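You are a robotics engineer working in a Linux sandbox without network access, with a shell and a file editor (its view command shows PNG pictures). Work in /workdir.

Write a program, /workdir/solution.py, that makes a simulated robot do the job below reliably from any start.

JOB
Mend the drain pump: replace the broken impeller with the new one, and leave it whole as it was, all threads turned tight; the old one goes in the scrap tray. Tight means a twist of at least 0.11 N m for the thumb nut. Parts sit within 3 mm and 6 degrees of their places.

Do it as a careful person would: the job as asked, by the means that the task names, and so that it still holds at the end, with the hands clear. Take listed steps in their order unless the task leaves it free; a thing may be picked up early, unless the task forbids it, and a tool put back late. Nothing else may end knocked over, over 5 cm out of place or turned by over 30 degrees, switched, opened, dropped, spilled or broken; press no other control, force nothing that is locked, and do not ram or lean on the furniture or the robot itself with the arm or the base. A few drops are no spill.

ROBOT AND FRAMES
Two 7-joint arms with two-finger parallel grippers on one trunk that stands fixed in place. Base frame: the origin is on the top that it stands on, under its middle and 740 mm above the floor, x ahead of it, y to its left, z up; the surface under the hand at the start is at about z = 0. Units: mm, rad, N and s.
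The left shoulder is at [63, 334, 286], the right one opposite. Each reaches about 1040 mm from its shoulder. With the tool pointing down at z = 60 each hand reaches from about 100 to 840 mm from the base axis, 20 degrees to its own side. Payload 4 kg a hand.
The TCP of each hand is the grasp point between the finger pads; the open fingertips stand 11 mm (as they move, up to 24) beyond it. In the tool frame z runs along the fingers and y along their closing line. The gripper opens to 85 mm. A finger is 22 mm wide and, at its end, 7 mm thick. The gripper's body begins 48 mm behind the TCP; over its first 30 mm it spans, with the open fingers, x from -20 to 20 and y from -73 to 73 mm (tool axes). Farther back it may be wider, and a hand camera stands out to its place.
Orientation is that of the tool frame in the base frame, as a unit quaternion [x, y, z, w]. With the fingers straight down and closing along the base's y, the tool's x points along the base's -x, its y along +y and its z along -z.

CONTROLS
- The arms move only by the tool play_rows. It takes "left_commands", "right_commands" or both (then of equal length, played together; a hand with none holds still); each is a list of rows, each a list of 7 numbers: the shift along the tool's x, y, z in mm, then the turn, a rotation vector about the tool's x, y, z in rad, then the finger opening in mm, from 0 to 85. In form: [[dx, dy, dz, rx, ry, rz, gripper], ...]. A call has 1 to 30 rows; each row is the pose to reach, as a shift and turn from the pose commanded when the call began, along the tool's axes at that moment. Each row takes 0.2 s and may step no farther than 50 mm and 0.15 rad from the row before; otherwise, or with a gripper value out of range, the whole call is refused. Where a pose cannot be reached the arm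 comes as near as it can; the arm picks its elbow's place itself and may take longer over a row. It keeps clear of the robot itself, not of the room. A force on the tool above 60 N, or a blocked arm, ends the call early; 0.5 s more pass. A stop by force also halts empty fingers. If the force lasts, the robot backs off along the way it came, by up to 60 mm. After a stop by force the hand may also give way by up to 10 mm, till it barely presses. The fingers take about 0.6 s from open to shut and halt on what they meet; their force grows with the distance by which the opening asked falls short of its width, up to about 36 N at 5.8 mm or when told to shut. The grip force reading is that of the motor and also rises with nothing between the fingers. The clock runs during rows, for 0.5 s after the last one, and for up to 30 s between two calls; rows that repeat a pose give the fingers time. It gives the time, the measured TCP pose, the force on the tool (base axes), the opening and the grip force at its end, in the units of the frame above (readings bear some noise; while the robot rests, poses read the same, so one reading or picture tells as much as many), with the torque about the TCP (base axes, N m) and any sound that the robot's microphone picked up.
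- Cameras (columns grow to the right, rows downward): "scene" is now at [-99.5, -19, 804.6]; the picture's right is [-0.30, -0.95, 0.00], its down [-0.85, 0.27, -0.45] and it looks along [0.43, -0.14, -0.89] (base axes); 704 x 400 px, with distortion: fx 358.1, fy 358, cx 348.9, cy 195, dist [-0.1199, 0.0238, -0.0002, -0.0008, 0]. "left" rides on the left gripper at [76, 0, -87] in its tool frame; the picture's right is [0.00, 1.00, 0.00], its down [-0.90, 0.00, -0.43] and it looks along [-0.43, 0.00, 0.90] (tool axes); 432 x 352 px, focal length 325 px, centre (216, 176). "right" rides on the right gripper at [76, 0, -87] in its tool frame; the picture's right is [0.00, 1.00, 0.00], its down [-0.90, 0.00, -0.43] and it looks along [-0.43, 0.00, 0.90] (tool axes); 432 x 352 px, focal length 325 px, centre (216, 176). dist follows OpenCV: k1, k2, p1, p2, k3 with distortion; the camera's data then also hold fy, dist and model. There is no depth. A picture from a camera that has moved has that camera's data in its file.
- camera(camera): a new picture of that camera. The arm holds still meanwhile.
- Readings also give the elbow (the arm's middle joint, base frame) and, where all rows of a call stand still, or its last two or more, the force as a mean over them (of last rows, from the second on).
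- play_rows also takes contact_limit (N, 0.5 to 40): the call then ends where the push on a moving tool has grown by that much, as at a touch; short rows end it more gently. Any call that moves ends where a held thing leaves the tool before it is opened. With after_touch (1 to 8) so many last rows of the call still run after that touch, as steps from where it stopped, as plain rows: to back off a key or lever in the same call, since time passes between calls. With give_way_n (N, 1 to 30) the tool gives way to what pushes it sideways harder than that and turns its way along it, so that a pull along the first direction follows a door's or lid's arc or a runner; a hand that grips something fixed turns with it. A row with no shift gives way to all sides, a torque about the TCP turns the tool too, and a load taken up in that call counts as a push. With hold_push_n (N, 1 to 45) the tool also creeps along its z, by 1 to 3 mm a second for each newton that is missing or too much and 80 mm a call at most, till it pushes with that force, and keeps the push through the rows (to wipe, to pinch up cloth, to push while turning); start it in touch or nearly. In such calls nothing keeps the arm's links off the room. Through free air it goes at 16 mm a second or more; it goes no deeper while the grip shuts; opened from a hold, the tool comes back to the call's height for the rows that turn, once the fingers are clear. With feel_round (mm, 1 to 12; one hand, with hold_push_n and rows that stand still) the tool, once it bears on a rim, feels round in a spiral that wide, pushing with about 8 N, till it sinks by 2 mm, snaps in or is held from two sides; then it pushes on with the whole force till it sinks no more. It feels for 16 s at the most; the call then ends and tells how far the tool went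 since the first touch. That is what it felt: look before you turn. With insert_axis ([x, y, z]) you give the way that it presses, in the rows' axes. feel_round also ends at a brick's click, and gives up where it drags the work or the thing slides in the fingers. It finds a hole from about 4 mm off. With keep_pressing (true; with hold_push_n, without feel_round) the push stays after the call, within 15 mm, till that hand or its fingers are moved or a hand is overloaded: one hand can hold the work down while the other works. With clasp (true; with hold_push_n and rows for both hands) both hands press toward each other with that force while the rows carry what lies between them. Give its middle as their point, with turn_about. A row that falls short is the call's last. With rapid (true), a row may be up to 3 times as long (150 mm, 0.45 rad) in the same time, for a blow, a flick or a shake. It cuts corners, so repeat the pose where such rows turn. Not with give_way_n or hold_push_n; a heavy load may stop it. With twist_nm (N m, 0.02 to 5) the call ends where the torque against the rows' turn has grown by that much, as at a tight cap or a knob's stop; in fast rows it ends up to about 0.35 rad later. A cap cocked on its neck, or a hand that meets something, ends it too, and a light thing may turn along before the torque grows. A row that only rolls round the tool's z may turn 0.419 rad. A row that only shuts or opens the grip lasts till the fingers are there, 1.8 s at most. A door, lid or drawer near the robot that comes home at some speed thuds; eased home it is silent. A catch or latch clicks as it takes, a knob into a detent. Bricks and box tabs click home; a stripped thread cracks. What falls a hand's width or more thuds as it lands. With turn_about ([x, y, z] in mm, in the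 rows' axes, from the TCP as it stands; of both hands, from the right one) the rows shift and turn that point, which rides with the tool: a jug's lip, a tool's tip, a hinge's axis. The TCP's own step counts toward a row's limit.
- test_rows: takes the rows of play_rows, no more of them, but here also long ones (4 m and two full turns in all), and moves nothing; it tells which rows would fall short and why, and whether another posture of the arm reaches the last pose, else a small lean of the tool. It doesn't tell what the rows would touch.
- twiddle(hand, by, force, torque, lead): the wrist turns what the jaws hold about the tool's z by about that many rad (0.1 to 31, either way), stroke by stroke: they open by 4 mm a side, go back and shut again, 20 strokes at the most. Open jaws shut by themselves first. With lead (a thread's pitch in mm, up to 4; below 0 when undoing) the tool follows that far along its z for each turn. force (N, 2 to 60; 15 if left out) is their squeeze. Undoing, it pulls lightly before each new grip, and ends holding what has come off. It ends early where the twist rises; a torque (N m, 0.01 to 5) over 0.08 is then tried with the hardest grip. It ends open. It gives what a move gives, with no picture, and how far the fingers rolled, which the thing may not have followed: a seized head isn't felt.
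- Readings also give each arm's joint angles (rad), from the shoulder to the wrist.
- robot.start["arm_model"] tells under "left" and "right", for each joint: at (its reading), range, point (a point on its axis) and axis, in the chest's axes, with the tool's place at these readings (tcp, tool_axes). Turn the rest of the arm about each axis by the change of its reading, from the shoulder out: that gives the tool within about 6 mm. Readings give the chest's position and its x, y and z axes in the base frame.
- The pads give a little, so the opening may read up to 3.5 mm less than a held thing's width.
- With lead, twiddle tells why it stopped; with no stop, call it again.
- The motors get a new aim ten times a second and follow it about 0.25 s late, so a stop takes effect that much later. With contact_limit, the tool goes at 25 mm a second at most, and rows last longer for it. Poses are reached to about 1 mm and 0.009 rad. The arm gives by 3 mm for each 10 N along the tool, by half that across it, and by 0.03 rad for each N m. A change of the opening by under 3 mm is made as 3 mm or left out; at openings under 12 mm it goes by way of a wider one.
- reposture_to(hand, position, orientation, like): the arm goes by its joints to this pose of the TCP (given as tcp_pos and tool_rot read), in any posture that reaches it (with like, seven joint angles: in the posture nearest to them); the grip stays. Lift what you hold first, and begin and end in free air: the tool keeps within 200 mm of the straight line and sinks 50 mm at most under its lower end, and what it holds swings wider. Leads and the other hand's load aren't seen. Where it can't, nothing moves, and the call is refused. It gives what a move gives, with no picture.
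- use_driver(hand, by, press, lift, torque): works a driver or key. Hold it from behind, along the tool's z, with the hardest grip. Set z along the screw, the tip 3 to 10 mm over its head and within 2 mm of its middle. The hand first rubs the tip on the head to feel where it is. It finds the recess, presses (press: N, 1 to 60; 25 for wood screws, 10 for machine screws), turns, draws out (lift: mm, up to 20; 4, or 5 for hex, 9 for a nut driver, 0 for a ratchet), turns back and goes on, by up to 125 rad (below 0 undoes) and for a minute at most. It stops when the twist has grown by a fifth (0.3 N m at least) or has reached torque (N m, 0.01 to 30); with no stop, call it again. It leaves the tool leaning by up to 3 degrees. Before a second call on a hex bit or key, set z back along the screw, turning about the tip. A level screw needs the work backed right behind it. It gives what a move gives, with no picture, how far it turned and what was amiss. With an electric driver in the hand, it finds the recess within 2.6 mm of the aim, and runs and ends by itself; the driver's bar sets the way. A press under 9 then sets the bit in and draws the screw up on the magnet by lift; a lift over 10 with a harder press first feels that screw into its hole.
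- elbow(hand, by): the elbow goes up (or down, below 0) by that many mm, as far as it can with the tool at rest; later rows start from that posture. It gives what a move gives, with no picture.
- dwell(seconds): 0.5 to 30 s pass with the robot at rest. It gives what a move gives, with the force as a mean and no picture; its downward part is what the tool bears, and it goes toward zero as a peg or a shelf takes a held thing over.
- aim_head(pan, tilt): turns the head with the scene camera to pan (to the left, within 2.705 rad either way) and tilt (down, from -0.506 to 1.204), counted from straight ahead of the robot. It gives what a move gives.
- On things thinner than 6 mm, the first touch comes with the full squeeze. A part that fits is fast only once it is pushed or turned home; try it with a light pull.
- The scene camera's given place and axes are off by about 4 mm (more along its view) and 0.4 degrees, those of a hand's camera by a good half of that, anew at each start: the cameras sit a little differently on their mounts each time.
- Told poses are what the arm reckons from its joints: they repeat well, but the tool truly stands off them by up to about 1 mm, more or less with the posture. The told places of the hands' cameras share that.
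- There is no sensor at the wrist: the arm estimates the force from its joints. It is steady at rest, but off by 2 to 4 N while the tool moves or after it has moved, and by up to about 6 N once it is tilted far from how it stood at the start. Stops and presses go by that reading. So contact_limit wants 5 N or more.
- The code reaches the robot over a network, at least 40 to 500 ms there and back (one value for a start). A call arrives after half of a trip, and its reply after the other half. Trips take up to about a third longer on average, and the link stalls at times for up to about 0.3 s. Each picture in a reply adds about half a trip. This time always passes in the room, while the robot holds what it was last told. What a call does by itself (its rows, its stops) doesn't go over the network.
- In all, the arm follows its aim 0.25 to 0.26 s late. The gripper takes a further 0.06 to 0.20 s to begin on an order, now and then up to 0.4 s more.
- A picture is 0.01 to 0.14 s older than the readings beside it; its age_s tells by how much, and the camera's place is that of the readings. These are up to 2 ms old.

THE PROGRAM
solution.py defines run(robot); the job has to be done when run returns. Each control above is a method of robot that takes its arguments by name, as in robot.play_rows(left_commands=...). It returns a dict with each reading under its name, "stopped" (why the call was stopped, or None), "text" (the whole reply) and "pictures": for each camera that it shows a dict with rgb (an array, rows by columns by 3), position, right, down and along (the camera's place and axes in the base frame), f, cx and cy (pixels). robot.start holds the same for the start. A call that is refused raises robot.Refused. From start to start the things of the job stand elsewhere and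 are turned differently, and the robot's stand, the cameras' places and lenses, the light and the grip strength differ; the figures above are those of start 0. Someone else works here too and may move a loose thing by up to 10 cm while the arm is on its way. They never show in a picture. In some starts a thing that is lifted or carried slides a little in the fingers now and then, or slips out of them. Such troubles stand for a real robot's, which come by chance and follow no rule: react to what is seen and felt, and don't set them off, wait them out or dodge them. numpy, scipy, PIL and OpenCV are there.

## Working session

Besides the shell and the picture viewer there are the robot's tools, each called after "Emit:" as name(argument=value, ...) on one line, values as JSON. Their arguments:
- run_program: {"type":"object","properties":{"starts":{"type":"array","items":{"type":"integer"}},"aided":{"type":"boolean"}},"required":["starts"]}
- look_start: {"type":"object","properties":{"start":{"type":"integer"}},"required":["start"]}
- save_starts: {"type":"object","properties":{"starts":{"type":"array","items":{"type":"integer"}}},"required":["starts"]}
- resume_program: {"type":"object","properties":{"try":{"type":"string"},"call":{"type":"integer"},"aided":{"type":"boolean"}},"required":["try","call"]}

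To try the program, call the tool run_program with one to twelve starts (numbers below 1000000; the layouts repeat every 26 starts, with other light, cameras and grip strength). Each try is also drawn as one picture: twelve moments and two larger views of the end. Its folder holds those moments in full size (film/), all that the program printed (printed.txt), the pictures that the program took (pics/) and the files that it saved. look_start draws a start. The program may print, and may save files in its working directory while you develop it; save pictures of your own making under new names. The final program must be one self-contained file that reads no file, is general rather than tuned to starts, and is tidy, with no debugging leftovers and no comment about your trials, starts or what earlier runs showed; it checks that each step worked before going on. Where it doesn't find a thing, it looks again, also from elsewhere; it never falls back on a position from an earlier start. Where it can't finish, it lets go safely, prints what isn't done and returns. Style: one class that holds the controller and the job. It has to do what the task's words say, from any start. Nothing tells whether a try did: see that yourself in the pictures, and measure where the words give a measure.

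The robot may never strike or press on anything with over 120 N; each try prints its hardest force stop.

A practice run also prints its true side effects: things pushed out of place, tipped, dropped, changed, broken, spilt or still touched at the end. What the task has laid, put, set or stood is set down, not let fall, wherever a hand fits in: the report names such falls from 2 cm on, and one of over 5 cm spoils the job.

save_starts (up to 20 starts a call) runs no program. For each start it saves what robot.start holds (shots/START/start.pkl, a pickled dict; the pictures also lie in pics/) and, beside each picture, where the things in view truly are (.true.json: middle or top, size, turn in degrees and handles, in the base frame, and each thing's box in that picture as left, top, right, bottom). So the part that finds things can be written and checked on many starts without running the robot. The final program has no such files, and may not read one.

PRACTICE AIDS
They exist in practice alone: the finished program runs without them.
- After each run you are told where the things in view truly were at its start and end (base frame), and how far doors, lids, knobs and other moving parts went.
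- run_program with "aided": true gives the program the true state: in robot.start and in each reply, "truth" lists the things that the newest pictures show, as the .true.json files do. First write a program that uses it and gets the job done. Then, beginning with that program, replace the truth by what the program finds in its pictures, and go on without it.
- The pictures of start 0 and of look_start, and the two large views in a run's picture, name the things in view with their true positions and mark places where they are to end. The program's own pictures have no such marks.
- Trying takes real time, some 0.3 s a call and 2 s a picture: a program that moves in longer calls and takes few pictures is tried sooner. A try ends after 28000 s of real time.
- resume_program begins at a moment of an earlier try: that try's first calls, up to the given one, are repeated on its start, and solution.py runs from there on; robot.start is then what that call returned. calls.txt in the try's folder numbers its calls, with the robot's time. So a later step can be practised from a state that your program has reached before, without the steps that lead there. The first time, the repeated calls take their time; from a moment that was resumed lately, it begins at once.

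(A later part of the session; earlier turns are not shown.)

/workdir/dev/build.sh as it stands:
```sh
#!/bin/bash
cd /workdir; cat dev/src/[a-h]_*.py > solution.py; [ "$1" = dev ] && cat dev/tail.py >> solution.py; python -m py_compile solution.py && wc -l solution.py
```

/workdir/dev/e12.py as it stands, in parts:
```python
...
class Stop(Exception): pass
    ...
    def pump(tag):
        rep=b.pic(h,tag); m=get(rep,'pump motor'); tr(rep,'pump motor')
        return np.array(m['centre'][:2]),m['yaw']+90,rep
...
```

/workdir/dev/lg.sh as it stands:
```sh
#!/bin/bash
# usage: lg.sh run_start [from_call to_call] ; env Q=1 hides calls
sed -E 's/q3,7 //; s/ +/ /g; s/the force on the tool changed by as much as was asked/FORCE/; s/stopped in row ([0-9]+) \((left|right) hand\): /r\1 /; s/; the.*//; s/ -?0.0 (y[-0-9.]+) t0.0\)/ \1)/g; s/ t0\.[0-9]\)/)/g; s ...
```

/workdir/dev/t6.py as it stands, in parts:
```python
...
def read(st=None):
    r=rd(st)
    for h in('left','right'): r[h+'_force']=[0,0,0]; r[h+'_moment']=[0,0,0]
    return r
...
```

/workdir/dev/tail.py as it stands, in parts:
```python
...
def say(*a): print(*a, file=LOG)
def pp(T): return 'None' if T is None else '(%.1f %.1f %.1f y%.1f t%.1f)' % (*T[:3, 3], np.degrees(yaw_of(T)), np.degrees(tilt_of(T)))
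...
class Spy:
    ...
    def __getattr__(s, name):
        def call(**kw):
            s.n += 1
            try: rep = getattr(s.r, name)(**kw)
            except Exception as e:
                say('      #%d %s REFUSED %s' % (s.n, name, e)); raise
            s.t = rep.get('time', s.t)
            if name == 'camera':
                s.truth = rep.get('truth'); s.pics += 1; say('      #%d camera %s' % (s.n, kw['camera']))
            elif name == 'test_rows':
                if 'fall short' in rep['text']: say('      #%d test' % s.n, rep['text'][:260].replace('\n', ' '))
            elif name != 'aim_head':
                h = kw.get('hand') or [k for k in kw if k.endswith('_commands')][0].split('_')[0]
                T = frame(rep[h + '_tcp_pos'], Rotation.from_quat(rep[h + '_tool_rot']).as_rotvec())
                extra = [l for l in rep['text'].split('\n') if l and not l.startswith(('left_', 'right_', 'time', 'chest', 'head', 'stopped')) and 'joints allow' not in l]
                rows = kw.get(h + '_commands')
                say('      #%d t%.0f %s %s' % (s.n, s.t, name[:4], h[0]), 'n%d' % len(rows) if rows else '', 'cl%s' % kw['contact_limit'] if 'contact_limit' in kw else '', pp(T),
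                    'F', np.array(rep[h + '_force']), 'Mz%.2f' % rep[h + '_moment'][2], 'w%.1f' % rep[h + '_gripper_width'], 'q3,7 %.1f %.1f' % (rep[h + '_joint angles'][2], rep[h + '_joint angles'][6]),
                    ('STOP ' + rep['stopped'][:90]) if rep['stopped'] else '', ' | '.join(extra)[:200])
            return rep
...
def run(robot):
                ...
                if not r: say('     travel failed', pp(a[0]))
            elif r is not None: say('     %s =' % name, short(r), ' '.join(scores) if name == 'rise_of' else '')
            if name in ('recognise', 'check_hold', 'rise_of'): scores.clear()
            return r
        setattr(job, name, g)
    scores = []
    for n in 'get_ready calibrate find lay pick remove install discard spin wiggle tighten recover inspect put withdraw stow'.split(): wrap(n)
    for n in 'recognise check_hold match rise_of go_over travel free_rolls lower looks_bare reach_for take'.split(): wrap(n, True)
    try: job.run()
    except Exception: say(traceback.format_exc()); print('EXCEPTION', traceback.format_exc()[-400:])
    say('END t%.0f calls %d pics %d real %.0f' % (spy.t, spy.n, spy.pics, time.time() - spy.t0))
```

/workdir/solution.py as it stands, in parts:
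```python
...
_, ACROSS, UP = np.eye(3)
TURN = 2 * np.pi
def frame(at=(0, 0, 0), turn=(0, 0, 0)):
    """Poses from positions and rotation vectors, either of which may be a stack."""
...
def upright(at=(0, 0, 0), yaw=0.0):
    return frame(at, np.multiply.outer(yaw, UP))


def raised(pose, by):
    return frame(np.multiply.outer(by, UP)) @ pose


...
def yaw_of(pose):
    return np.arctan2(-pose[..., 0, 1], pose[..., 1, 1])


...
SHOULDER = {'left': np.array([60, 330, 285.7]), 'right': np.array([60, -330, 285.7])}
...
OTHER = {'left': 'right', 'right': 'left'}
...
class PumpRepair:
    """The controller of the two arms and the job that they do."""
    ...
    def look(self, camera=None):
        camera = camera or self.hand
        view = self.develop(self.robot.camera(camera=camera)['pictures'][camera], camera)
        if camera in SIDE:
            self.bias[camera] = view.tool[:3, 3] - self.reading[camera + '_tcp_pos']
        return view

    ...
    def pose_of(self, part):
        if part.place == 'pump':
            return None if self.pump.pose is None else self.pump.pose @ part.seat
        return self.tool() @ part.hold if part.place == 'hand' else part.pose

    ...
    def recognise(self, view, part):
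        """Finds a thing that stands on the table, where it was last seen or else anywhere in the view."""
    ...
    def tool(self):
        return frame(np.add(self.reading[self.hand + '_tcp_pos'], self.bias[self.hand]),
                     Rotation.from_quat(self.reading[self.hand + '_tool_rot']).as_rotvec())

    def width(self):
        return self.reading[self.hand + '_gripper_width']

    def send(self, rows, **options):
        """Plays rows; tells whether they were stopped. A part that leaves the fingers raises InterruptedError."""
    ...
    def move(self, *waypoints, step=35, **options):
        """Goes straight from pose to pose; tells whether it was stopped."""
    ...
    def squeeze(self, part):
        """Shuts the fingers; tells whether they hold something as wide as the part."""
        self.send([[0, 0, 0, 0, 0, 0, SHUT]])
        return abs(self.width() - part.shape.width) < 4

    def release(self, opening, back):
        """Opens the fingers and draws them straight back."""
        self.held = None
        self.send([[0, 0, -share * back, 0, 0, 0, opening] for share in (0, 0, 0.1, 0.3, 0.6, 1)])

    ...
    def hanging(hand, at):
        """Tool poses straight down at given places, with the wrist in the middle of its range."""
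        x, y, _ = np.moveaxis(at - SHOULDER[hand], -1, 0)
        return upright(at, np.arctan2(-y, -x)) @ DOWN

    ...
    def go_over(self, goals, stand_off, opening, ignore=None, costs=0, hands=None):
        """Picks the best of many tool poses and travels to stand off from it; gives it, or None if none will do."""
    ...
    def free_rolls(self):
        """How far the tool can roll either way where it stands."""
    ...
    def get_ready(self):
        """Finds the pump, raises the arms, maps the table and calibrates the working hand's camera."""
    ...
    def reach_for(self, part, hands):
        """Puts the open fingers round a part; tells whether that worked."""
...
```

View /workdir/dev/a.png

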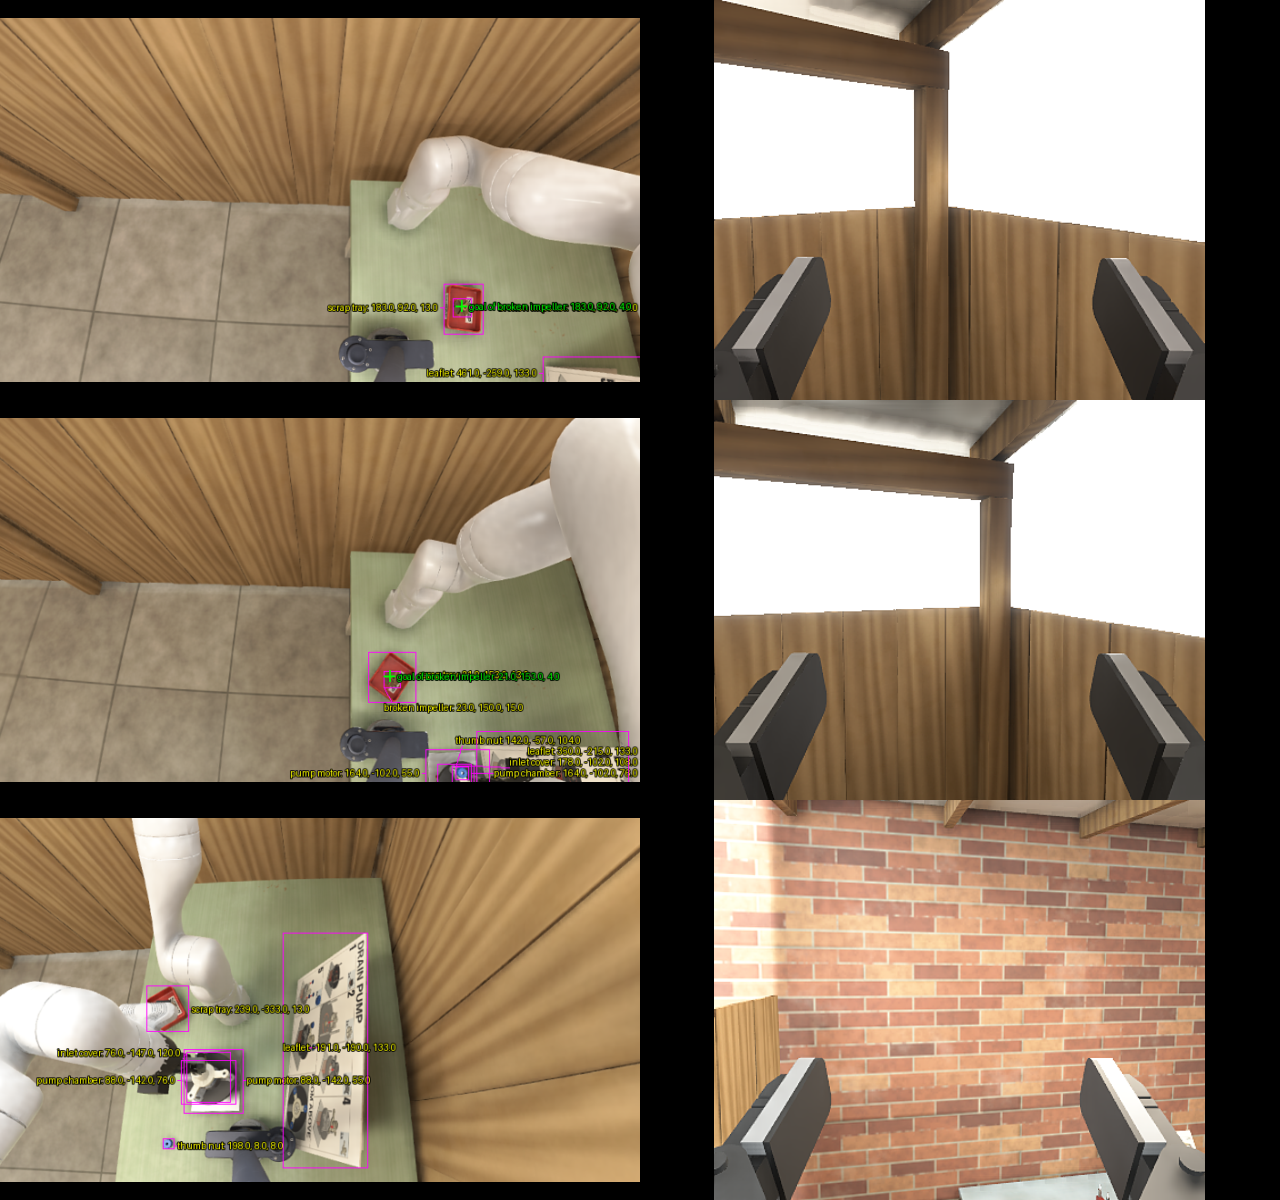

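```bash
cd /workdir/dev; python - <<'EOF'
s=open('tail.py').read()
s=s.replace("'q3,7 %.1f %.1f' % (rep[h + '_joint angles'][2], rep[h + '_joint angles'][6]),","'q3,7 %.1f %.1f' % (rep[h + '_joint angles'][2], rep[h + '_joint angles'][6]), 'E%d,%d,%d' % tuple(rep[h + '_elbow']) if h + '_elbow' in rep else '',")
s=s.replace("    try: job.run()\n","    try: globals().get('experiment', PumpRepair.run)(job)\n")
open('tail.py','w').write(s)
EOF
cat > x1.py <<'EOF'

def experiment(j):
    j.get_ready()
    P=j.pump.pose; kind='A' if abs(abs(P[1,3])-200)<10 else 'B' if abs(P[1,3])>230 else 'other'
    def rolls(total,step,g):
        n=int(np.ceil(abs(total)/step))
        for part in np.array_split(np.arange(n),(n+29)//30):
            j.send([[0,0,0,0,0,total*(k+1)/n,g] for k in range(len(part))])
    if kind=='other':
        j.reach_for(j.cover,[j.main])
        a,b=j.free_rolls()
        y0=yaw_of(inv(j.tool())@j.pose_of(j.cover))
        first=np.radians(15)*np.ceil((y0+a)/np.radians(15))
        T=j.tool()
        for d in (0,5,10,15,30,45,60,75,80,85,90,105,120):
            goal=T@upright(yaw=-np.radians(d)+y0-np.radians(90)*np.round(y0/np.radians(90))+np.radians(90))
            j.grip=46; j.move(goal); j.send([[0,0,0,0,0,0,0]]); 
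            say('YAW %.1f width %.1f force %.1f'%(np.degrees(yaw_of(inv(j.tool())@j.pose_of(j.cover))),j.width(),j.reading[j.hand+'_gripper_force'])); j.send([[0,0,0,0,0,0,46]])
    if kind=='B':
        j.go_over(j.hanging(j.hand,(P@j.nuts[0].seat)[None,:3,3]+84*UP),0,31)
        for step in 0.1,0.14,0.2,0.28:
            say('STEP',step)
            for total in -2,4,-4,4,-2: rolls(total,step,31)
        say('ELBOW'); 
        rolls(-1.5,0.4,31); j.send([[0,0,0,0,0,0,31]]*10); j.send([[0,0,0,0,0,0,31]]*10); j.send([[0,0,k%2,0,0,0,31] for k in range(10)]); rolls(1.5,0.14,31)
    if kind=='A':
        away=P[:3,3]*(1,1,0)-SHOULDER[OTHER[j.main]]*(1,1,0); away/=norm(away)
        if P[1,3]>0:
            for lift,by in (0,20),(1.5,-20),(3,20),(5,-20):
                j.reach_for(j.cover,[j.main]); j.squeeze(j.cover); T=j.tool(); G=frame(by*away)@T
                say('DRAG',lift,by,'to',pp(frame(by*away)@j.pump.pose))
                j.move(raised(T,lift),step=2); j.move(raised(G,lift),step=2); j.move(G,step=2); j.release(46,55); j.recognise(j.look(),j.pump)
        else:
            j.reach_for(j.nuts[2],[j.main]); a,b=j.free_rolls(); rolls(b,0.14,28); s=a-b
            for k in range(30):
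                step=0.14 if k<15 else 0.41; n=int(np.ceil(abs(s)/step)); sh=np.arange(1,n+1)/n; sink=s/TURN
                j.send([[0,0,0,0,0,0,0]]+[[0,0,sink*x,0,0,s*x,0] for x in sh]+[[0,0,sink,0,0,s,0]]*(k<15)+[[0,0,sink,0,0,s,28]]+[[0,0,sink,0,0,s*(1-x),28] for x in sh]+[[0,0,sink,0,0,0,28]]*(k<15))
                if k%3==2: j.recognise(j.look(),j.pump)
EOF
./build.sh dev; cat x1.py >> ../solution.py
```

```text
1230 solution.py
```

Emit:
run_program(starts=[0,9,8,5,1,7,13], aided=true)

```text
start 0: the program ran to its end; ended at 206 s after 81 calls; force stops 0; side effects: none; picture: runs/019_start0/film.png
truly, at the start (base frame, mm): new impeller middle [271.0, -99.0, 11.0], turned -113.0 degrees; pump chamber middle [160.0, -200.0, 76.0], turned -90.0 degrees; inlet cover middle [175.0, -200.0, 108.0], turned -90.0 degrees; thumb nut middle [210.0, -200.0, 104.0], turned -90.0 degrees; thumb nut middle [139.0, -155.0, 104.0], turned -90.0 degrees; thumb nut middle [139.0, -245.0, 104.0], turned -90.0 degrees; scrap tray top [183.0, 92.0, 4.0], turned -98.0 degrees; leaflet middle [461.0, -259.0, 133.0], turned -94.0 degrees
truly, at the end (base frame, mm): new impeller middle [271.0, -99.0, 11.0], turned -113.0 degrees; pump chamber middle [158.0, -201.0, 76.0], turned -91.0 degrees; inlet cover middle [173.0, -202.0, 108.0], turned -91.0 degrees; thumb nut middle [208.0, -202.0, 104.0], turned -91.0 degrees; thumb nut middle [138.0, -156.0, 104.0], turned -91.0 degrees; thumb nut middle [136.0, -246.0, 109.0], turned -64.0 degrees; scrap tray top [183.0, 92.0, 4.0], turned -98.0 degrees; pump motor middle [158.0, -201.0, 55.0], turned -91.0 degrees; leaflet middle [461.0, -259.0, 133.0], turned -94.0 degrees; scrap tray middle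 [183.0, 92.0, 13.0], turned -98.0 degrees

start 9: the program ran to its end; ended at 217 s after 81 calls; force stops 0; side effects: none; picture: runs/019_start9/film.png
truly, at the start (base frame, mm): new impeller middle [163.0, -325.0, 11.0], turned 68.0 degrees; pump chamber middle [160.0, -200.0, 76.0], turned -90.0 degrees; inlet cover middle [175.0, -200.0, 108.0], turned -90.0 degrees; thumb nut middle [210.0, -200.0, 104.0], turned -90.0 degrees; thumb nut middle [139.0, -155.0, 104.0], turned -90.0 degrees; thumb nut middle [139.0, -245.0, 104.0], turned -90.0 degrees; scrap tray top [181.0, 13.0, 4.0], turned -63.0 degrees; leaflet middle [363.0, -311.0, 133.0], turned -89.0 degrees
truly, at the end (base frame, mm): new impeller middle [163.0, -325.0, 11.0], turned 68.0 degrees; pump chamber middle [159.0, -201.0, 76.0], turned -91.0 degrees; inlet cover middle [173.0, -201.0, 108.0], turned -91.0 degrees; thumb nut middle [209.0, -201.0, 104.0], turned -90.0 degrees; thumb nut middle [138.0, -155.0, 104.0], turned -90.0 degrees; thumb nut middle [137.0, -246.0, 109.0], turned -57.0 degrees; scrap tray top [181.0, 13.0, 4.0], turned -63.0 degrees; pump motor middle [159.0, -201.0, 55.0], turned -91.0 degrees; leaflet middle [363.0, -311.0, 133.0], turned -89.0 degrees; scrap tray middle [181.0, 13.0, 13.0], turned -63.0 degrees

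start 8: the program ran to its end; ended at 139 s after 76 calls; force stops 0; side effects: none; picture: runs/019_start8/film.png
truly, at the start (base frame, mm): new impeller middle [144.0, 55.0, 11.0], turned 129.0 degrees; pump chamber middle [160.0, 200.0, 76.0], turned -90.0 degrees; inlet cover middle [174.0, 200.0, 108.0], turned -90.0 degrees; thumb nut middle [210.0, 200.0, 104.0], turned -90.0 degrees; thumb nut middle [139.0, 245.0, 104.0], turned -90.0 degrees; thumb nut middle [139.0, 155.0, 104.0], turned -90.0 degrees; leaflet middle [464.0, 173.0, 133.0], turned -73.0 degrees; pump motor middle [160.0, 200.0, 55.0], turned -90.0 degrees; scrap tray middle [206.0, 479.0, 13.0], turned -112.0 degrees
truly, at the end (base frame, mm): new impeller middle [144.0, 55.0, 11.0], turned 129.0 degrees; pump chamber middle [158.0, 200.0, 76.0], turned -90.0 degrees; inlet cover middle [172.0, 200.0, 108.0], turned -90.0 degrees; thumb nut middle [208.0, 200.0, 104.0], turned -90.0 degrees; thumb nut middle [137.0, 246.0, 104.0], turned -90.0 degrees; thumb nut middle [137.0, 155.0, 104.0], turned -90.0 degrees; broken impeller middle [158.0, 200.0, 74.0], turned -90.0 degrees; pump motor middle [158.0, 200.0, 55.0], turned -90.0 degrees; leaflet middle [464.0, 173.0, 133.0], turned -73.0 degrees

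start 5: the program ran to its end; ended at 199 s after 64 calls; force stops 0; side effects: none; picture: runs/019_start5/film.png
truly, at the start (base frame, mm): new impeller middle [343.0, -366.0, 11.0], turned -105.0 degrees; pump chamber middle [184.0, -241.0, 76.0], turned -45.0 degrees; inlet cover middle [194.0, -230.0, 108.0], turned -45.0 degrees; thumb nut middle [219.0, -205.0, 104.0], turned -45.0 degrees; thumb nut middle [137.0, -223.0, 104.0], turned -45.0 degrees; thumb nut middle [201.0, -287.0, 104.0], turned -45.0 degrees; scrap tray top [6.0, -154.0, 4.0], turned -11.0 degrees; leaflet middle [380.0, -75.0, 133.0], turned -31.0 degrees
truly, at the end (base frame, mm): pump chamber middle [184.0, -241.0, 76.0], turned -45.0 degrees; inlet cover middle [194.0, -230.0, 108.0], turned -45.0 degrees; thumb nut middle [219.0, -205.0, 104.0], turned -45.0 degrees; thumb nut middle [137.0, -223.0, 104.0], turned -45.0 degrees; thumb nut middle [201.0, -287.0, 104.0], turned -45.0 degrees; broken impeller middle [184.0, -240.0, 74.0], turned -45.0 degrees; pump motor middle [184.0, -240.0, 55.0], turned -45.0 degrees; leaflet middle [380.0, -75.0, 133.0], turned -31.0 degrees; scrap tray middle [6.0, -154.0, 13.0], turned -11.0 degrees

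start 1: the program ran to its end; ended at 205 s after 65 calls; force stops 0; side effects: none; picture: runs/019_start1/film.png
truly, at the start (base frame, mm): new impeller middle [52.0, 138.0, 11.0], turned 135.0 degrees; pump chamber middle [184.0, 241.0, 76.0], turned -135.0 degrees; inlet cover middle [194.0, 230.0, 108.0], turned -135.0 degrees; thumb nut middle [219.0, 205.0, 104.0], turned -135.0 degrees; thumb nut middle [201.0, 287.0, 104.0], turned -135.0 degrees; thumb nut middle [137.0, 223.0, 104.0], turned -135.0 degrees; scrap tray top [303.0, 440.0, 4.0], turned -161.0 degrees; leaflet middle [376.0, 100.0, 133.0], turned -144.0 degrees; scrap tray middle [303.0, 440.0, 13.0], turned -161.0 degrees; pump motor middle [184.0, 240.0, 55.0], turned -135.0 degrees
truly, at the end (base frame, mm): new impeller middle [52.0, 138.0, 11.0], turned 135.0 degrees; pump chamber middle [184.0, 241.0, 76.0], turned -135.0 degrees; inlet cover middle [194.0, 230.0, 108.0], turned -135.0 degrees; thumb nut middle [219.0, 205.0, 104.0], turned -135.0 degrees; thumb nut middle [201.0, 287.0, 104.0], turned -135.0 degrees; thumb nut middle [137.0, 223.0, 104.0], turned -135.0 degrees; broken impeller middle [184.0, 240.0, 74.0], turned -135.0 degrees; pump motor middle [184.0, 240.0, 55.0], turned -135.0 degrees; leaflet middle [376.0, 100.0, 133.0], turned -144.0 degrees; scrap tray middle [303.0, 440.0, 13.0], turned -161.0 degrees

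start 7: the program ran to its end; ended at 135 s after 78 calls; force stops 0; side effects: none; picture: runs/019_start7/film.png
truly, at the start (base frame, mm): new impeller middle [22.0, 151.0, 11.0], turned -27.0 degrees; pump chamber middle [160.0, 0.0, 76.0], turned -90.0 degrees; inlet cover middle [174.0, 0.0, 108.0], turned -90.0 degrees; thumb nut middle [210.0, 0.0, 104.0], turned -90.0 degrees; thumb nut middle [139.0, 45.0, 104.0], turned -90.0 degrees; thumb nut middle [139.0, -45.0, 104.0], turned -90.0 degrees; scrap tray top [124.0, 174.0, 4.0], turned -84.0 degrees; leaflet middle [502.0, 67.0, 133.0], turned -90.0 degrees; pump motor middle [160.0, 0.0, 55.0], turned -90.0 degrees; scrap tray middle [124.0, 174.0, 13.0], turned -84.0 degrees
truly, at the end (base frame, mm): pump chamber middle [161.0, -2.0, 76.0], turned -90.0 degrees; inlet cover middle [175.0, -2.0, 108.0], turned -90.0 degrees; thumb nut middle [211.0, -2.0, 104.0], turned -90.0 degrees; thumb nut middle [140.0, 44.0, 104.0], turned -90.0 degrees; thumb nut middle [140.0, -47.0, 104.0], turned -90.0 degrees; broken impeller middle [161.0, -2.0, 74.0], turned -90.0 degrees; scrap tray top [124.0, 174.0, 4.0], turned -84.0 degrees; pump motor middle [161.0, -2.0, 55.0], turned -90.0 degrees; scrap tray middle [124.0, 174.0, 13.0], turned -84.0 degrees; leaflet middle [502.0, 67.0, 133.0], turned -90.0 degrees

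start 13: the program ran to its end; ended at 144 s after 79 calls; force stops 0; side effects: none; picture: runs/019_start13/film.png
truly, at the start (base frame, mm): new impeller middle [104.0, 168.0, 11.0], turned -165.0 degrees; pump chamber middle [90.0, -150.0, 76.0], turned 90.0 degrees; inlet cover middle [76.0, -150.0, 108.0], turned 90.0 degrees; thumb nut middle [40.0, -150.0, 104.0], turned 90.0 degrees; thumb nut middle [111.0, -195.0, 104.0], turned 90.0 degrees; thumb nut middle [111.0, -105.0, 104.0], turned 90.0 degrees; scrap tray top [239.0, -333.0, 4.0], turned 122.0 degrees; scrap tray middle [239.0, -333.0, 13.0], turned 122.0 degrees
truly, at the end (base frame, mm): pump chamber middle [89.0, -150.0, 76.0], turned 90.0 degrees; inlet cover middle [75.0, -150.0, 108.0], turned 90.0 degrees; thumb nut middle [39.0, -150.0, 104.0], turned 90.0 degrees; thumb nut middle [110.0, -195.0, 104.0], turned 90.0 degrees; thumb nut middle [110.0, -105.0, 104.0], turned 90.0 degrees; broken impeller middle [89.0, -150.0, 74.0], turned 90.0 degrees; scrap tray top [239.0, -333.0, 4.0], turned 122.0 degrees; pump motor middle [89.0, -150.0, 55.0], turned 90.0 degrees; scrap tray middle [239.0, -333.0, 13.0], turned 122.0 degrees; leaflet middle [-191.0, -190.0, 133.0], turned 84.0 degrees
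```

```bash
cd /workdir; grep -h YAW runs/019_start7/log.txt | tr '\n' ';'; echo; grep -h YAW runs/019_start13/log.txt | tr '\n' ';'; echo; for s in 5 1; do echo B $s; awk '/STEP|ELBOW/{f=1; printf "\n%s ",$0} f&&/ play /{match($0,/ y[-0-9.]+/); y=substr($0,RSTART,RLENGTH); match($0,/q3,7 .*/); printf "%s%s %s|", $2, y, substr($0,RSTART+5)}' runs/019_start$s/log.txt | sed 's/ *|/|/g'; echo; done; echo; grep -E "DRAG|rec pump|STOP" runs/019_start8/log.txt | tail -14 | cut -c1-150; for s in 0 9; do grep "rec pump" runs/019_start$s/log.txt | tail -11 | awk '{printf "%s %s %s; ", $4,$5,$7}'; echo; done; awk '/DRAG/{f=1} f' runs/019_start8/log.txt | grep play | head -9 | cut -c1-130
```

```text
YAW 0.0 width 30.0 force 30.7;YAW 5.1 width 30.0 force 31.0;YAW 10.1 width 29.6 force 30.8;YAW 15.0 width 28.8 force 30.8;YAW 30.0 width 30.0 force 30.7;YAW 45.1 width 28.8 force 30.6;YAW 60.3 width 30.0 force 30.7;YAW 74.6 width 28.8 force 30.9;YAW 80.3 width 29.6 force 30.7;YAW 84.7 width 29.6 force 30.9;YAW 90.3 width 30.0 force 30.6;YAW 104.9 width 28.8 force 30.4;YAW 119.9 width 30.0 force 30.6;
YAW 179.9 width 29.9 force 35.2;YAW -174.9 width 29.6 force 36.0;YAW -169.9 width 29.6 force 35.5;YAW -165.2 width 28.7 force 35.7;YAW -149.8 width 29.9 force 37.0;YAW -135.0 width 28.7 force 35.7;YAW -120.3 width 29.9 force 35.3;YAW -104.9 width 28.7 force 36.0;YAW -99.9 width 29.6 force 35.6;YAW -95.2 width 29.6 force 35.8;YAW -90.1 width 29.9 force 36.0;YAW -74.9 width 28.7 force 36.0;YAW -60.1 width 29.9 force 35.6;
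B 5

STEP 0.1 t86 y-139.0 0.5 -1.7 E68,50,599|t91 y106.5 0.1 0.0 E134,73,611|t96 y-8.0 -0.4 1.8 E204,90,600|t100 y106.8 0.1 0.0 E133,73,611|t105 y-138.8 0.5 -1.7 E66,49,600|t110 y106.5 0.0 0.0 E136,75,611|t115 y-8.3 -0.5 1.8 E207,90,600|t120 y106.6 0.0 0.0 E136,73,610|
STEP 0.14 t124 y-138.7 0.5 -1.7 E66,49,599|t130 y-8.3 -0.4 1.8 E204,90,601|t137 y-138.7 0.5 -1.7 E67,49,599|t143 y-8.0 -0.4 1.8 E203,90,600|t147 y106.8 0.1 0.0 E133,73,611|
STEP 0.2 t150 y-138.8 0.6 -1.7 E65,49,600|t155 y-8.3 -0.4 1.8 E205,90,599|t160 y-138.8 0.5 -1.7 E67,50,600|t165 y-8.3 -0.4 1.8 E204,90,600|t167 y106.4 0.1 0.0 E134,74,611|
STEP 0.28 t170 y-138.5 0.8 -1.6 E27,31,580|t174 y-8.3 -1.0 1.5 E293,97,547|t178 y-138.8 1.1 -1.5 E-2,11,555|t183 y-8.1 -1.1 1.5 E298,97,542|t185 y106.7 0.5 0.3 E71,51,600|
ELBOW t187 y-167.3 1.1 -1.0 E-12,5,544|t190 y-167.6 1.1 -0.9 E-11,5,544|t193 y-167.6 1.1 -0.9 E-11,5,544|t196 y-167.6 1.1 -0.9 E-11,5,544|t199 y106.4 0.8 0.4 E32,31,580|
B 1

STEP 0.1 t88 y7.9 -0.6 1.7 E220,-91,593|t93 y-106.8 -0.1 -0.0 E149,-77,610|t98 y138.8 0.4 -1.8 E82,-55,604|t103 y-106.4 -0.1 -0.0 E149,-77,610|t108 y7.9 -0.6 1.7 E222,-91,592|t112 y-106.7 -0.1 -0.0 E152,-77,609|t118 y138.8 0.4 -1.8 E82,-55,602|t122 y-106.5 -0.1 -0.0 E149,-77,610|
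STEP 0.14 t126 y8.1 -0.6 1.7 E220,-91,594|t133 y138.7 0.4 -1.8 E84,-55,604|t140 y8.1 -0.6 1.7 E220,-92,593|t147 y138.7 0.4 -1.8 E81,-53,602|t151 y-106.5 -0.1 -0.0 E152,-78,609|
STEP 0.2 t154 y8.3 -0.6 1.7 E220,-91,593|t159 y138.7 0.4 -1.8 E85,-55,604|t164 y8.3 -0.6 1.7 E221,-91,591|t169 y138.5 0.4 -1.8 E85,-55,604|t172 y-106.3 -0.1 -0.0 E152,-77,610|
STEP 0.28 t174 y7.9 -0.8 1.6 E260,-96,572|t179 y138.6 1.1 -1.5 E0,-10,554|t183 y8.3 -1.1 1.5 E299,-95,541|t187 y138.5 1.0 -1.5 E12,-20,566|t190 y-106.5 -0.6 -0.3 E235,-94,586|
ELBOW t192 y-20.5 -1.3 0.9 E328,-89,503|t195 y-20.6 -1.3 0.9 E328,-89,503|t198 y-20.6 -1.3 0.9 E328,-89,503|t201 y-20.6 -1.3 0.9 E328,-89,503|t204 y-106.4 -1.0 -0.5 E290,-93,548|

     rec pump True (160.0 203.5 -0.0 y-0.2 t0.0) true (160.0 200.0 0.0 y-0.0 t0.0) 0.77
     rec pump True (163.2 199.8 -0.0 y-0.1 t0.0) true (160.0 200.0 0.0 y-0.0 t0.0) 0.77
     rec pump True (160.6 200.7 0.0 y-0.1 t0.0) true (160.0 200.0 0.0 y-0.0 t0.0) 0.78
DRAG 0 20 to (172.9 184.9 0.0 y-0.1 t0.0)
     rec pump True (172.2 185.6 -0.0 y0.0 t0.0) true (172.0 184.0 0.0 y-0.0 t0.0) 0.17 0.77 0.09 0.17
     rec pump True (172.0 185.4 -0.0 y0.0 t0.0) true (172.0 184.0 0.0 y-0.0 t0.0) 0.77
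DRAG 1.5 -20 to (159.7 201.2 -0.0 y0.0 t0.0)
     rec pump True (159.2 202.0 0.0 y0.0 t0.0) true (159.0 201.0 0.0 y-0.0 t0.0) 0.08 0.77 0.08 0.24
     rec pump True (159.1 202.1 0.0 y0.0 t0.0) true (159.0 201.0 0.0 y-0.0 t0.0) 0.77
DRAG 3 20 to (171.4 186.3 0.0 y0.0 t0.0)
     rec pump True (171.8 185.7 0.0 y0.1 t0.0) true (171.0 185.0 0.0 y-0.0 t0.0) 0.12 0.78 0.08 0.22
     rec pump True (171.7 186.1 0.0 y0.0 t0.0) true (171.0 185.0 0.0 y-0.0 t0.0) 0.77
DRAG 5 -20 to (159.4 201.9 0.0 y0.0 t0.0)
     rec pump True (158.7 201.2 0.0 y-0.0 t0.0) true (158.0 200.0 0.0 y-0.0 t0.0) 0.16 0.78 0.30 0.07
(159.5 -199.5 y-0.1; (159.7 -199.7 y-0.0; (159.7 -199.9 y0.0; (159.6 -199.7 y0.0; (159.5 -199.7 y-0.0; (159.7 -200.2 y0.1; (159.2 -200.3 y-0.2; (158.7 -200.6 y-0.5; (158.6 -200.5 y-0.7; (158.3 -200.8 y-0.8; (158.1 -201.0 y-1.0; 
(161.0 -200.5 y-0.1; (161.0 -200.6 y-0.1; (160.7 -200.6 y-0.1; (160.9 -200.5 y-0.1; (160.7 -200.6 y-0.1; (160.7 -200.8 y-0.1; (160.7 -200.6 y-0.2; (160.3 -200.7 y-0.4; (159.8 -201.1 y-0.6; (160.1 -201.1 y-0.7; (159.8 -201.3 y-0.7; 
      #40 t78 play r n1  (159.5 200.4 129.4 y-105.0 t0.1) F [-0.7  0.2  0.8] Mz-0.03 w28.8 q3,7 -0.0 -0.1 E124,-64,606  
      #41 t81 play r n11  (169.8 186.6 129.4 y-105.0 t0.2) F [-4.5  3.2 -0.3] Mz-0.16 w28.8 q3,7 -0.1 -0.1 E128,-74,612  
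      #42 t82 play r n2  (171.3 184.7 129.4 y-105.0 t0.2) F [-4.1  4.3  0.1] Mz-0.05 w28.8 q3,7 -0.1 -0.1 E130,-75,613  
      #43 t85 play r n6  (174.2 182.8 185.4 y-105.0 t0.4) F [-0.2 -1.0  0.1] Mz-0.02 w46.0 q3,7 -0.1 -0.1 E127,-96,629  
      #46 t90 play r n1  (171.7 185.6 184.3 y-105.0 t0.1) F [ 0.6 -1.3  1.0] Mz-0.13 w46.0 q3,7 -0.1 -0.1 E125,-95,628  
      #48 t93 play r n8 cl8 (170.8 184.9 129.7 y-105.0 t0.2) F [-0.8  0.1  0.3] Mz0.18 w46.0 q3,7 -0.1 -0.1 E131,-75,612  
      #49 t94 play r n1 cl8 (172.4 185.0 130.3 y-105.0 t0.1) F [-0.4  0.3  0.2] Mz0.11 w46.0 q3,7 -0.1 -0.1 E131,-75,613  
      #50 t95 play r n1  (171.4 185.4 130.5 y-105.0 t0.3) F [-2.9  0.0  0.8] Mz-0.01 w28.8 q3,7 -0.1 -0.1 E133,-75,613  
      #51 t96 play r n1  (171.4 185.4 130.5 y-105.0 t0.3) F [-2.8  0.8 -1.0] Mz-0.01 w28.8 q3,7 -0.1 -0.1 E133,-75,613  
```

```bash
cd /workdir; grep -B12 -A22 "> recover" runs/018_start1/log.txt | sed -E 's/ +/ /g; s/q3,7.*STOP/STOP/; s/q3,7.*//' | grep -v camera | cut -c1-170; echo; dev/lg.sh 018_start11 | awk '/pick pump chamber/{f=1} f' | head -48; for s in 1 21 5 11; do grep twid runs/018_start$s/log.txt | sed -E 's/.*twid (.).*q3,7 ([-0-9.]+) .*rolled: ([0-9.]+).*strokes: ([0-9]+)/\1 \2 \3 \4;/' | tr '\n' ' '; echo; done
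```

```text
> pick pump chamber t647 real 1494
 #213 t652 play r n11 (113.3 -77.9 258.8 y-105.0 t0.2) F [-4.5 -0.5 -1.3] Mz0.05 w67.6 
 #214 t655 play r n10 (279.9 -182.7 93.6 y-134.6 t0.6) F [-4.5 -1.1 -0.9] Mz0.17 w67.6 
 go_over = (281.8 -181.5 39.3 y-134.4 t0.0) 
 rec pump chamber True (282.3 -181.5 -0.0 y-89.7 t0.0) true (282.0 -182.0 0.0 y-90.0 t0.0) 0.63
 #216 t660 play r n8 cl8 (282.3 -181.9 38.6 y-135.0 t0.1) F [-4.0 3.9 -1.0] Mz0.19 w67.6 
 #217 t661 play r n1 cl8 (281.7 -180.3 40.2 y-134.5 t0.3) F [-2.4 2.4 -2.1] Mz0.15 w67.6 
 reach_for = True 
 #218 t663 play r n1 (281.6 -180.3 40.1 y-134.5 t0.3) F [-3.3 -0.9 -0.1] Mz0.22 w52.0 
 take = True 
 #219 t665 play r n2 (280.8 -180.9 94.2 y-134.5 t0.4) F [-4.1 0.5 -2.0] Mz0.04 w0.0 STOP stopped in row 2 (right hand): the held thing left the tool; the commanded pose i
> recover t665 real 1521
 #220 t667 play r n6 (280.2 -180.9 149.9 y-134.5 t0.5) F [-2.7 -1.0 0.2] Mz0.00 w68.4 
 > find pump chamber t667 real 1525
 #222 t670 play r n4 (280.6 -181.8 198.8 y-149.9 t0.2) F [-4.9 -0.3 -2.7] Mz0.15 w85.3 
 go_over = (281.1 -182.0 200.0 y-150.0 t0.0) 
 rec pump chamber True (277.1 -191.0 -0.0 y-93.7 t0.0) true (277.0 -191.0 0.0 y-94.0 t0.0) 0.65
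> pick pump chamber t670 real 1530
 #225 t674 play r n5 (276.1 -190.7 93.3 y-138.9 t0.3) F [-4.6 0.8 -0.7] Mz0.22 w68.4 
 go_over = (277.1 -191.0 39.3 y-138.7 t0.0) 
 rec pump chamber True (277.4 -190.7 -0.0 y-93.6 t0.0) true (277.0 -191.0 0.0 y-94.0 t0.0) 0.62
 #227 t678 play r n8 cl8 (277.5 -190.8 38.6 y-138.8 t0.3) F [-3.8 1.1 -2.0] Mz0.31 w68.4 
 reach_for = True 
 #228 t680 play r n1 (277.7 -190.7 38.8 y-138.8 t0.1) F [-3.3 1.1 -1.8] Mz0.29 w52.0 
 take = True 
 #229 t682 play r n2 (277.3 -190.5 94.1 y-138.8 t0.1) F [-4.7 1.6 -1.6] Mz0.24 w52.0 
> install pump chamber t682 real 1550
 #231 t686 play r n12 (300.6 15.0 334.9 y-114.4 t0.2) F [-5.4 0.4 -1.8] Mz0.21 w52.0 
 #232 t690 play r n11 (184.5 241.5 176.5 y-90.4 t0.3) F [-3.8 -0.2 -2.5] Mz0.12 w52.0 
 go_over = (185.2 241.2 101.2 y-90.4 t0.3) 
 hold pump chamber (-0.2 0.1 39.2 y-45.3 t0.2) at (185.1 240.5 137.3 y-45.1 t0.0) true (185.0 241.0 137.0 y-45.0 t0.0) 0.63 0.64 0.64 0.64

> pick pump chamber t622
 #251 t627 n17 (-23.1 -158.9 257.8 y-68.1) F [-0.5 -1.1 -0.4] w68.0
 #252 t631 n17 (-327.6 -96.8 93.0 y-30.6) F [0.1 -4.2 0.9] w68.0
 rec pump chamber (-326.0 -97.6 y14.8) true (-328.0 -97.0 y15.0) 0.65
 #254 t634 n8 cl8 (-326.7 -96.5 38.8 y-30.1) F [-0.7 -2.2 2.0] w68.0
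 #255 t635 n1 cl8 (-326.7 -97.6 39.0 y-30.1) F [-0.5 -3.1 1.4] w68.0
 #256 t637 n1 (-326.8 -97.4 38.9 y-30.1) F [-0.8 -2.4 1.7] w52.0
 #257 t638 n2 (-326.9 -97.3 93.5 y-30.1) F [-0.5 -0.9 -0.2] w52.0
> install pump chamber t638
 #259 t642 n16 (-25.2 -157.9 259.9 y-60.0) F [-1.0 -0.5 0.7] w52.0
 #260 t645 n15 (113.2 168.0 177.1 y-89.8) F [-1.8 -2.4 1.5] w52.0
 hold pump chamber (-5.1 0.5 40.3 y-46.0 t7.7) at (114.4 162.2 137.3 y-43.9 t7.5) true (113.0 167.0 119.0 y-46.0) 0.22 0.39 0.41 0.19
 rec pump (114.1 167.9 y-44.9) true (114.0 169.0 y-45.0) 0.74
> install pump chamber t645
 > lay pump chamber t645
 #263 t650 n15 (-44.2 -144.9 260.4 y-57.9 t4.1) F [0.1 -2.9 -0.3] w52.0
 #264 t654 n14 (-321.1 -98.2 95.8 y-31.5 t7.9) F [-0.8 -3.6 0.1] w52.0
 hold pump chamber (-7.6 0.3 38.6 y-43.7 t16.7) at (-318.5 -100.0 57.1 y13.0 t8.8) true (-322.0 -98.0 43.0 y13.0) 0.27 0.47 0.47 0.25
 #266 t657 n13 cl5 (-326.8 -95.6 48.3 y-31.1 t7.7) F [1.3 -1.3 0.4] w52.0 -0.3 -0.4 STOP r13 FORCE
 lower = -0.02 
 > put pump chamber table t657
 #267 t659 n6 (-319.4 -98.3 103.2 y-31.1 t7.8) F [-0.5 -2.0 -0.4] w68.4
> pick pump chamber t659
 #269 t660 n2 (-325.5 -97.7 94.0 y-30.9) F [-1.3 -1.0 0.7] w68.4
 rec pump chamber (-320.6 -92.1 y13.8) true (-322.0 -91.0 y14.0) 0.66
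 #271 t664 n8 cl8 (-322.1 -91.9 38.6 y-30.9) F [-0.8 -1.9 0.6] w68.4
 #272 t666 n1 (-321.7 -91.8 38.9 y-30.9) F [-0.6 -2.1 -0.6] w52.4
 #273 t667 n2 (-321.2 -91.3 94.1 y-30.9) F [-1.0 -1.7 -1.4] w52.4
> install pump chamber t667
 #275 t671 n16 (-23.3 -159.2 260.0 y-60.8) F [0.3 -1.5 0.8] w52.4
 #276 t675 n15 (114.6 168.4 176.8 y-89.7) F [0.3 -0.8 -0.1] w52.4
 hold pump chamber (0.5 0.2 38.9 y-44.4) at (115.7 168.1 138.5 y-45.2) true (115.0 168.0 138.0 y-45.0) 0.64 0.66 0.66 0.66
 rec pump (114.3 167.7 y-44.8) true (114.0 169.0 y-45.0) 0.77
 #278 t676 n3 cl8 (112.9 167.8 154.7 y-89.2) F [-1.0 -0.1 -0.5] w52.4
 rec pump (114.2 167.8 y-44.7) true (114.0 169.0 y-45.0) 0.80
 hold pump chamber (0.4 0.2 38.9 y-44.5) at (113.4 167.6 116.2 y-44.7) true (113.0 168.0 115.0 y-45.0) 0.64 0.64 0.64 0.64
 #280 t678 n2 (113.8 167.8 149.8 y-89.2) F [-1.5 -3.7 0.6] w52.4
 #281 t681 n14 cl6 (113.8 168.7 101.0 y-89.2) F [1.2 -1.1 0.4] w52.4 0.1 0.2 STOP r14 FORCE
 lower = 0.46 
 > put pump chamber pump t681
 #282 t684 n6 (113.6 168.4 156.2 y-89.2) F [-0.5 -2.3 -0.9] w68.4
> inspect pump chamber t684
 rec pump (114.5 167.8 y-44.8) true (114.0 169.0 y-45.0) 0.75
 rise_of = 0.60 0.74
 inspect = 0.60 
> pick inlet cover t684
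 #285 t688 n14 (10.7 -145.0 261.0 y-68.2) F [-0.6 -2.0 -0.2] w46.4
 #286 t692 n14 (-181.3 -222.4 96.2 y-14.9) F [-1.4 -3.4 0.3] w46.4
r 0.1 2.007 2; r -0.1 2.007 2; r -0.9 0.035 2; r -0.6 1.606 3; r -0.0 2.007 2; r -0.9 0.035 2; r -0.9 0.0 2; r -0.8 0.035 2; 
r 0.0 2.007 2; r -0.5 1.134 3; r -0.3 1.466 3; r -0.2 1.449 3; r -1.0 0.244 2; r -0.9 0.035 2; 
l -0.2 2.007 2; l -0.0 2.007 2; l -0.0 2.007 2; l -0.1 2.007 2; l 0.8 0.035 2; l 0.2 2.007 3; l 0.4 0.017 3; l -0.5 2.007 2; l 0.4 0.035 2; l 0.4 0.017 2; l 0.4 0.157 3; 
r -0.1 2.007 2; r -1.1 0.733 2; r -0.1 1.937 2; r -0.9 0.035 2; r -0.6 1.309 3; r -0.9 0.0 2; r -0.8 0.349 2; 
```

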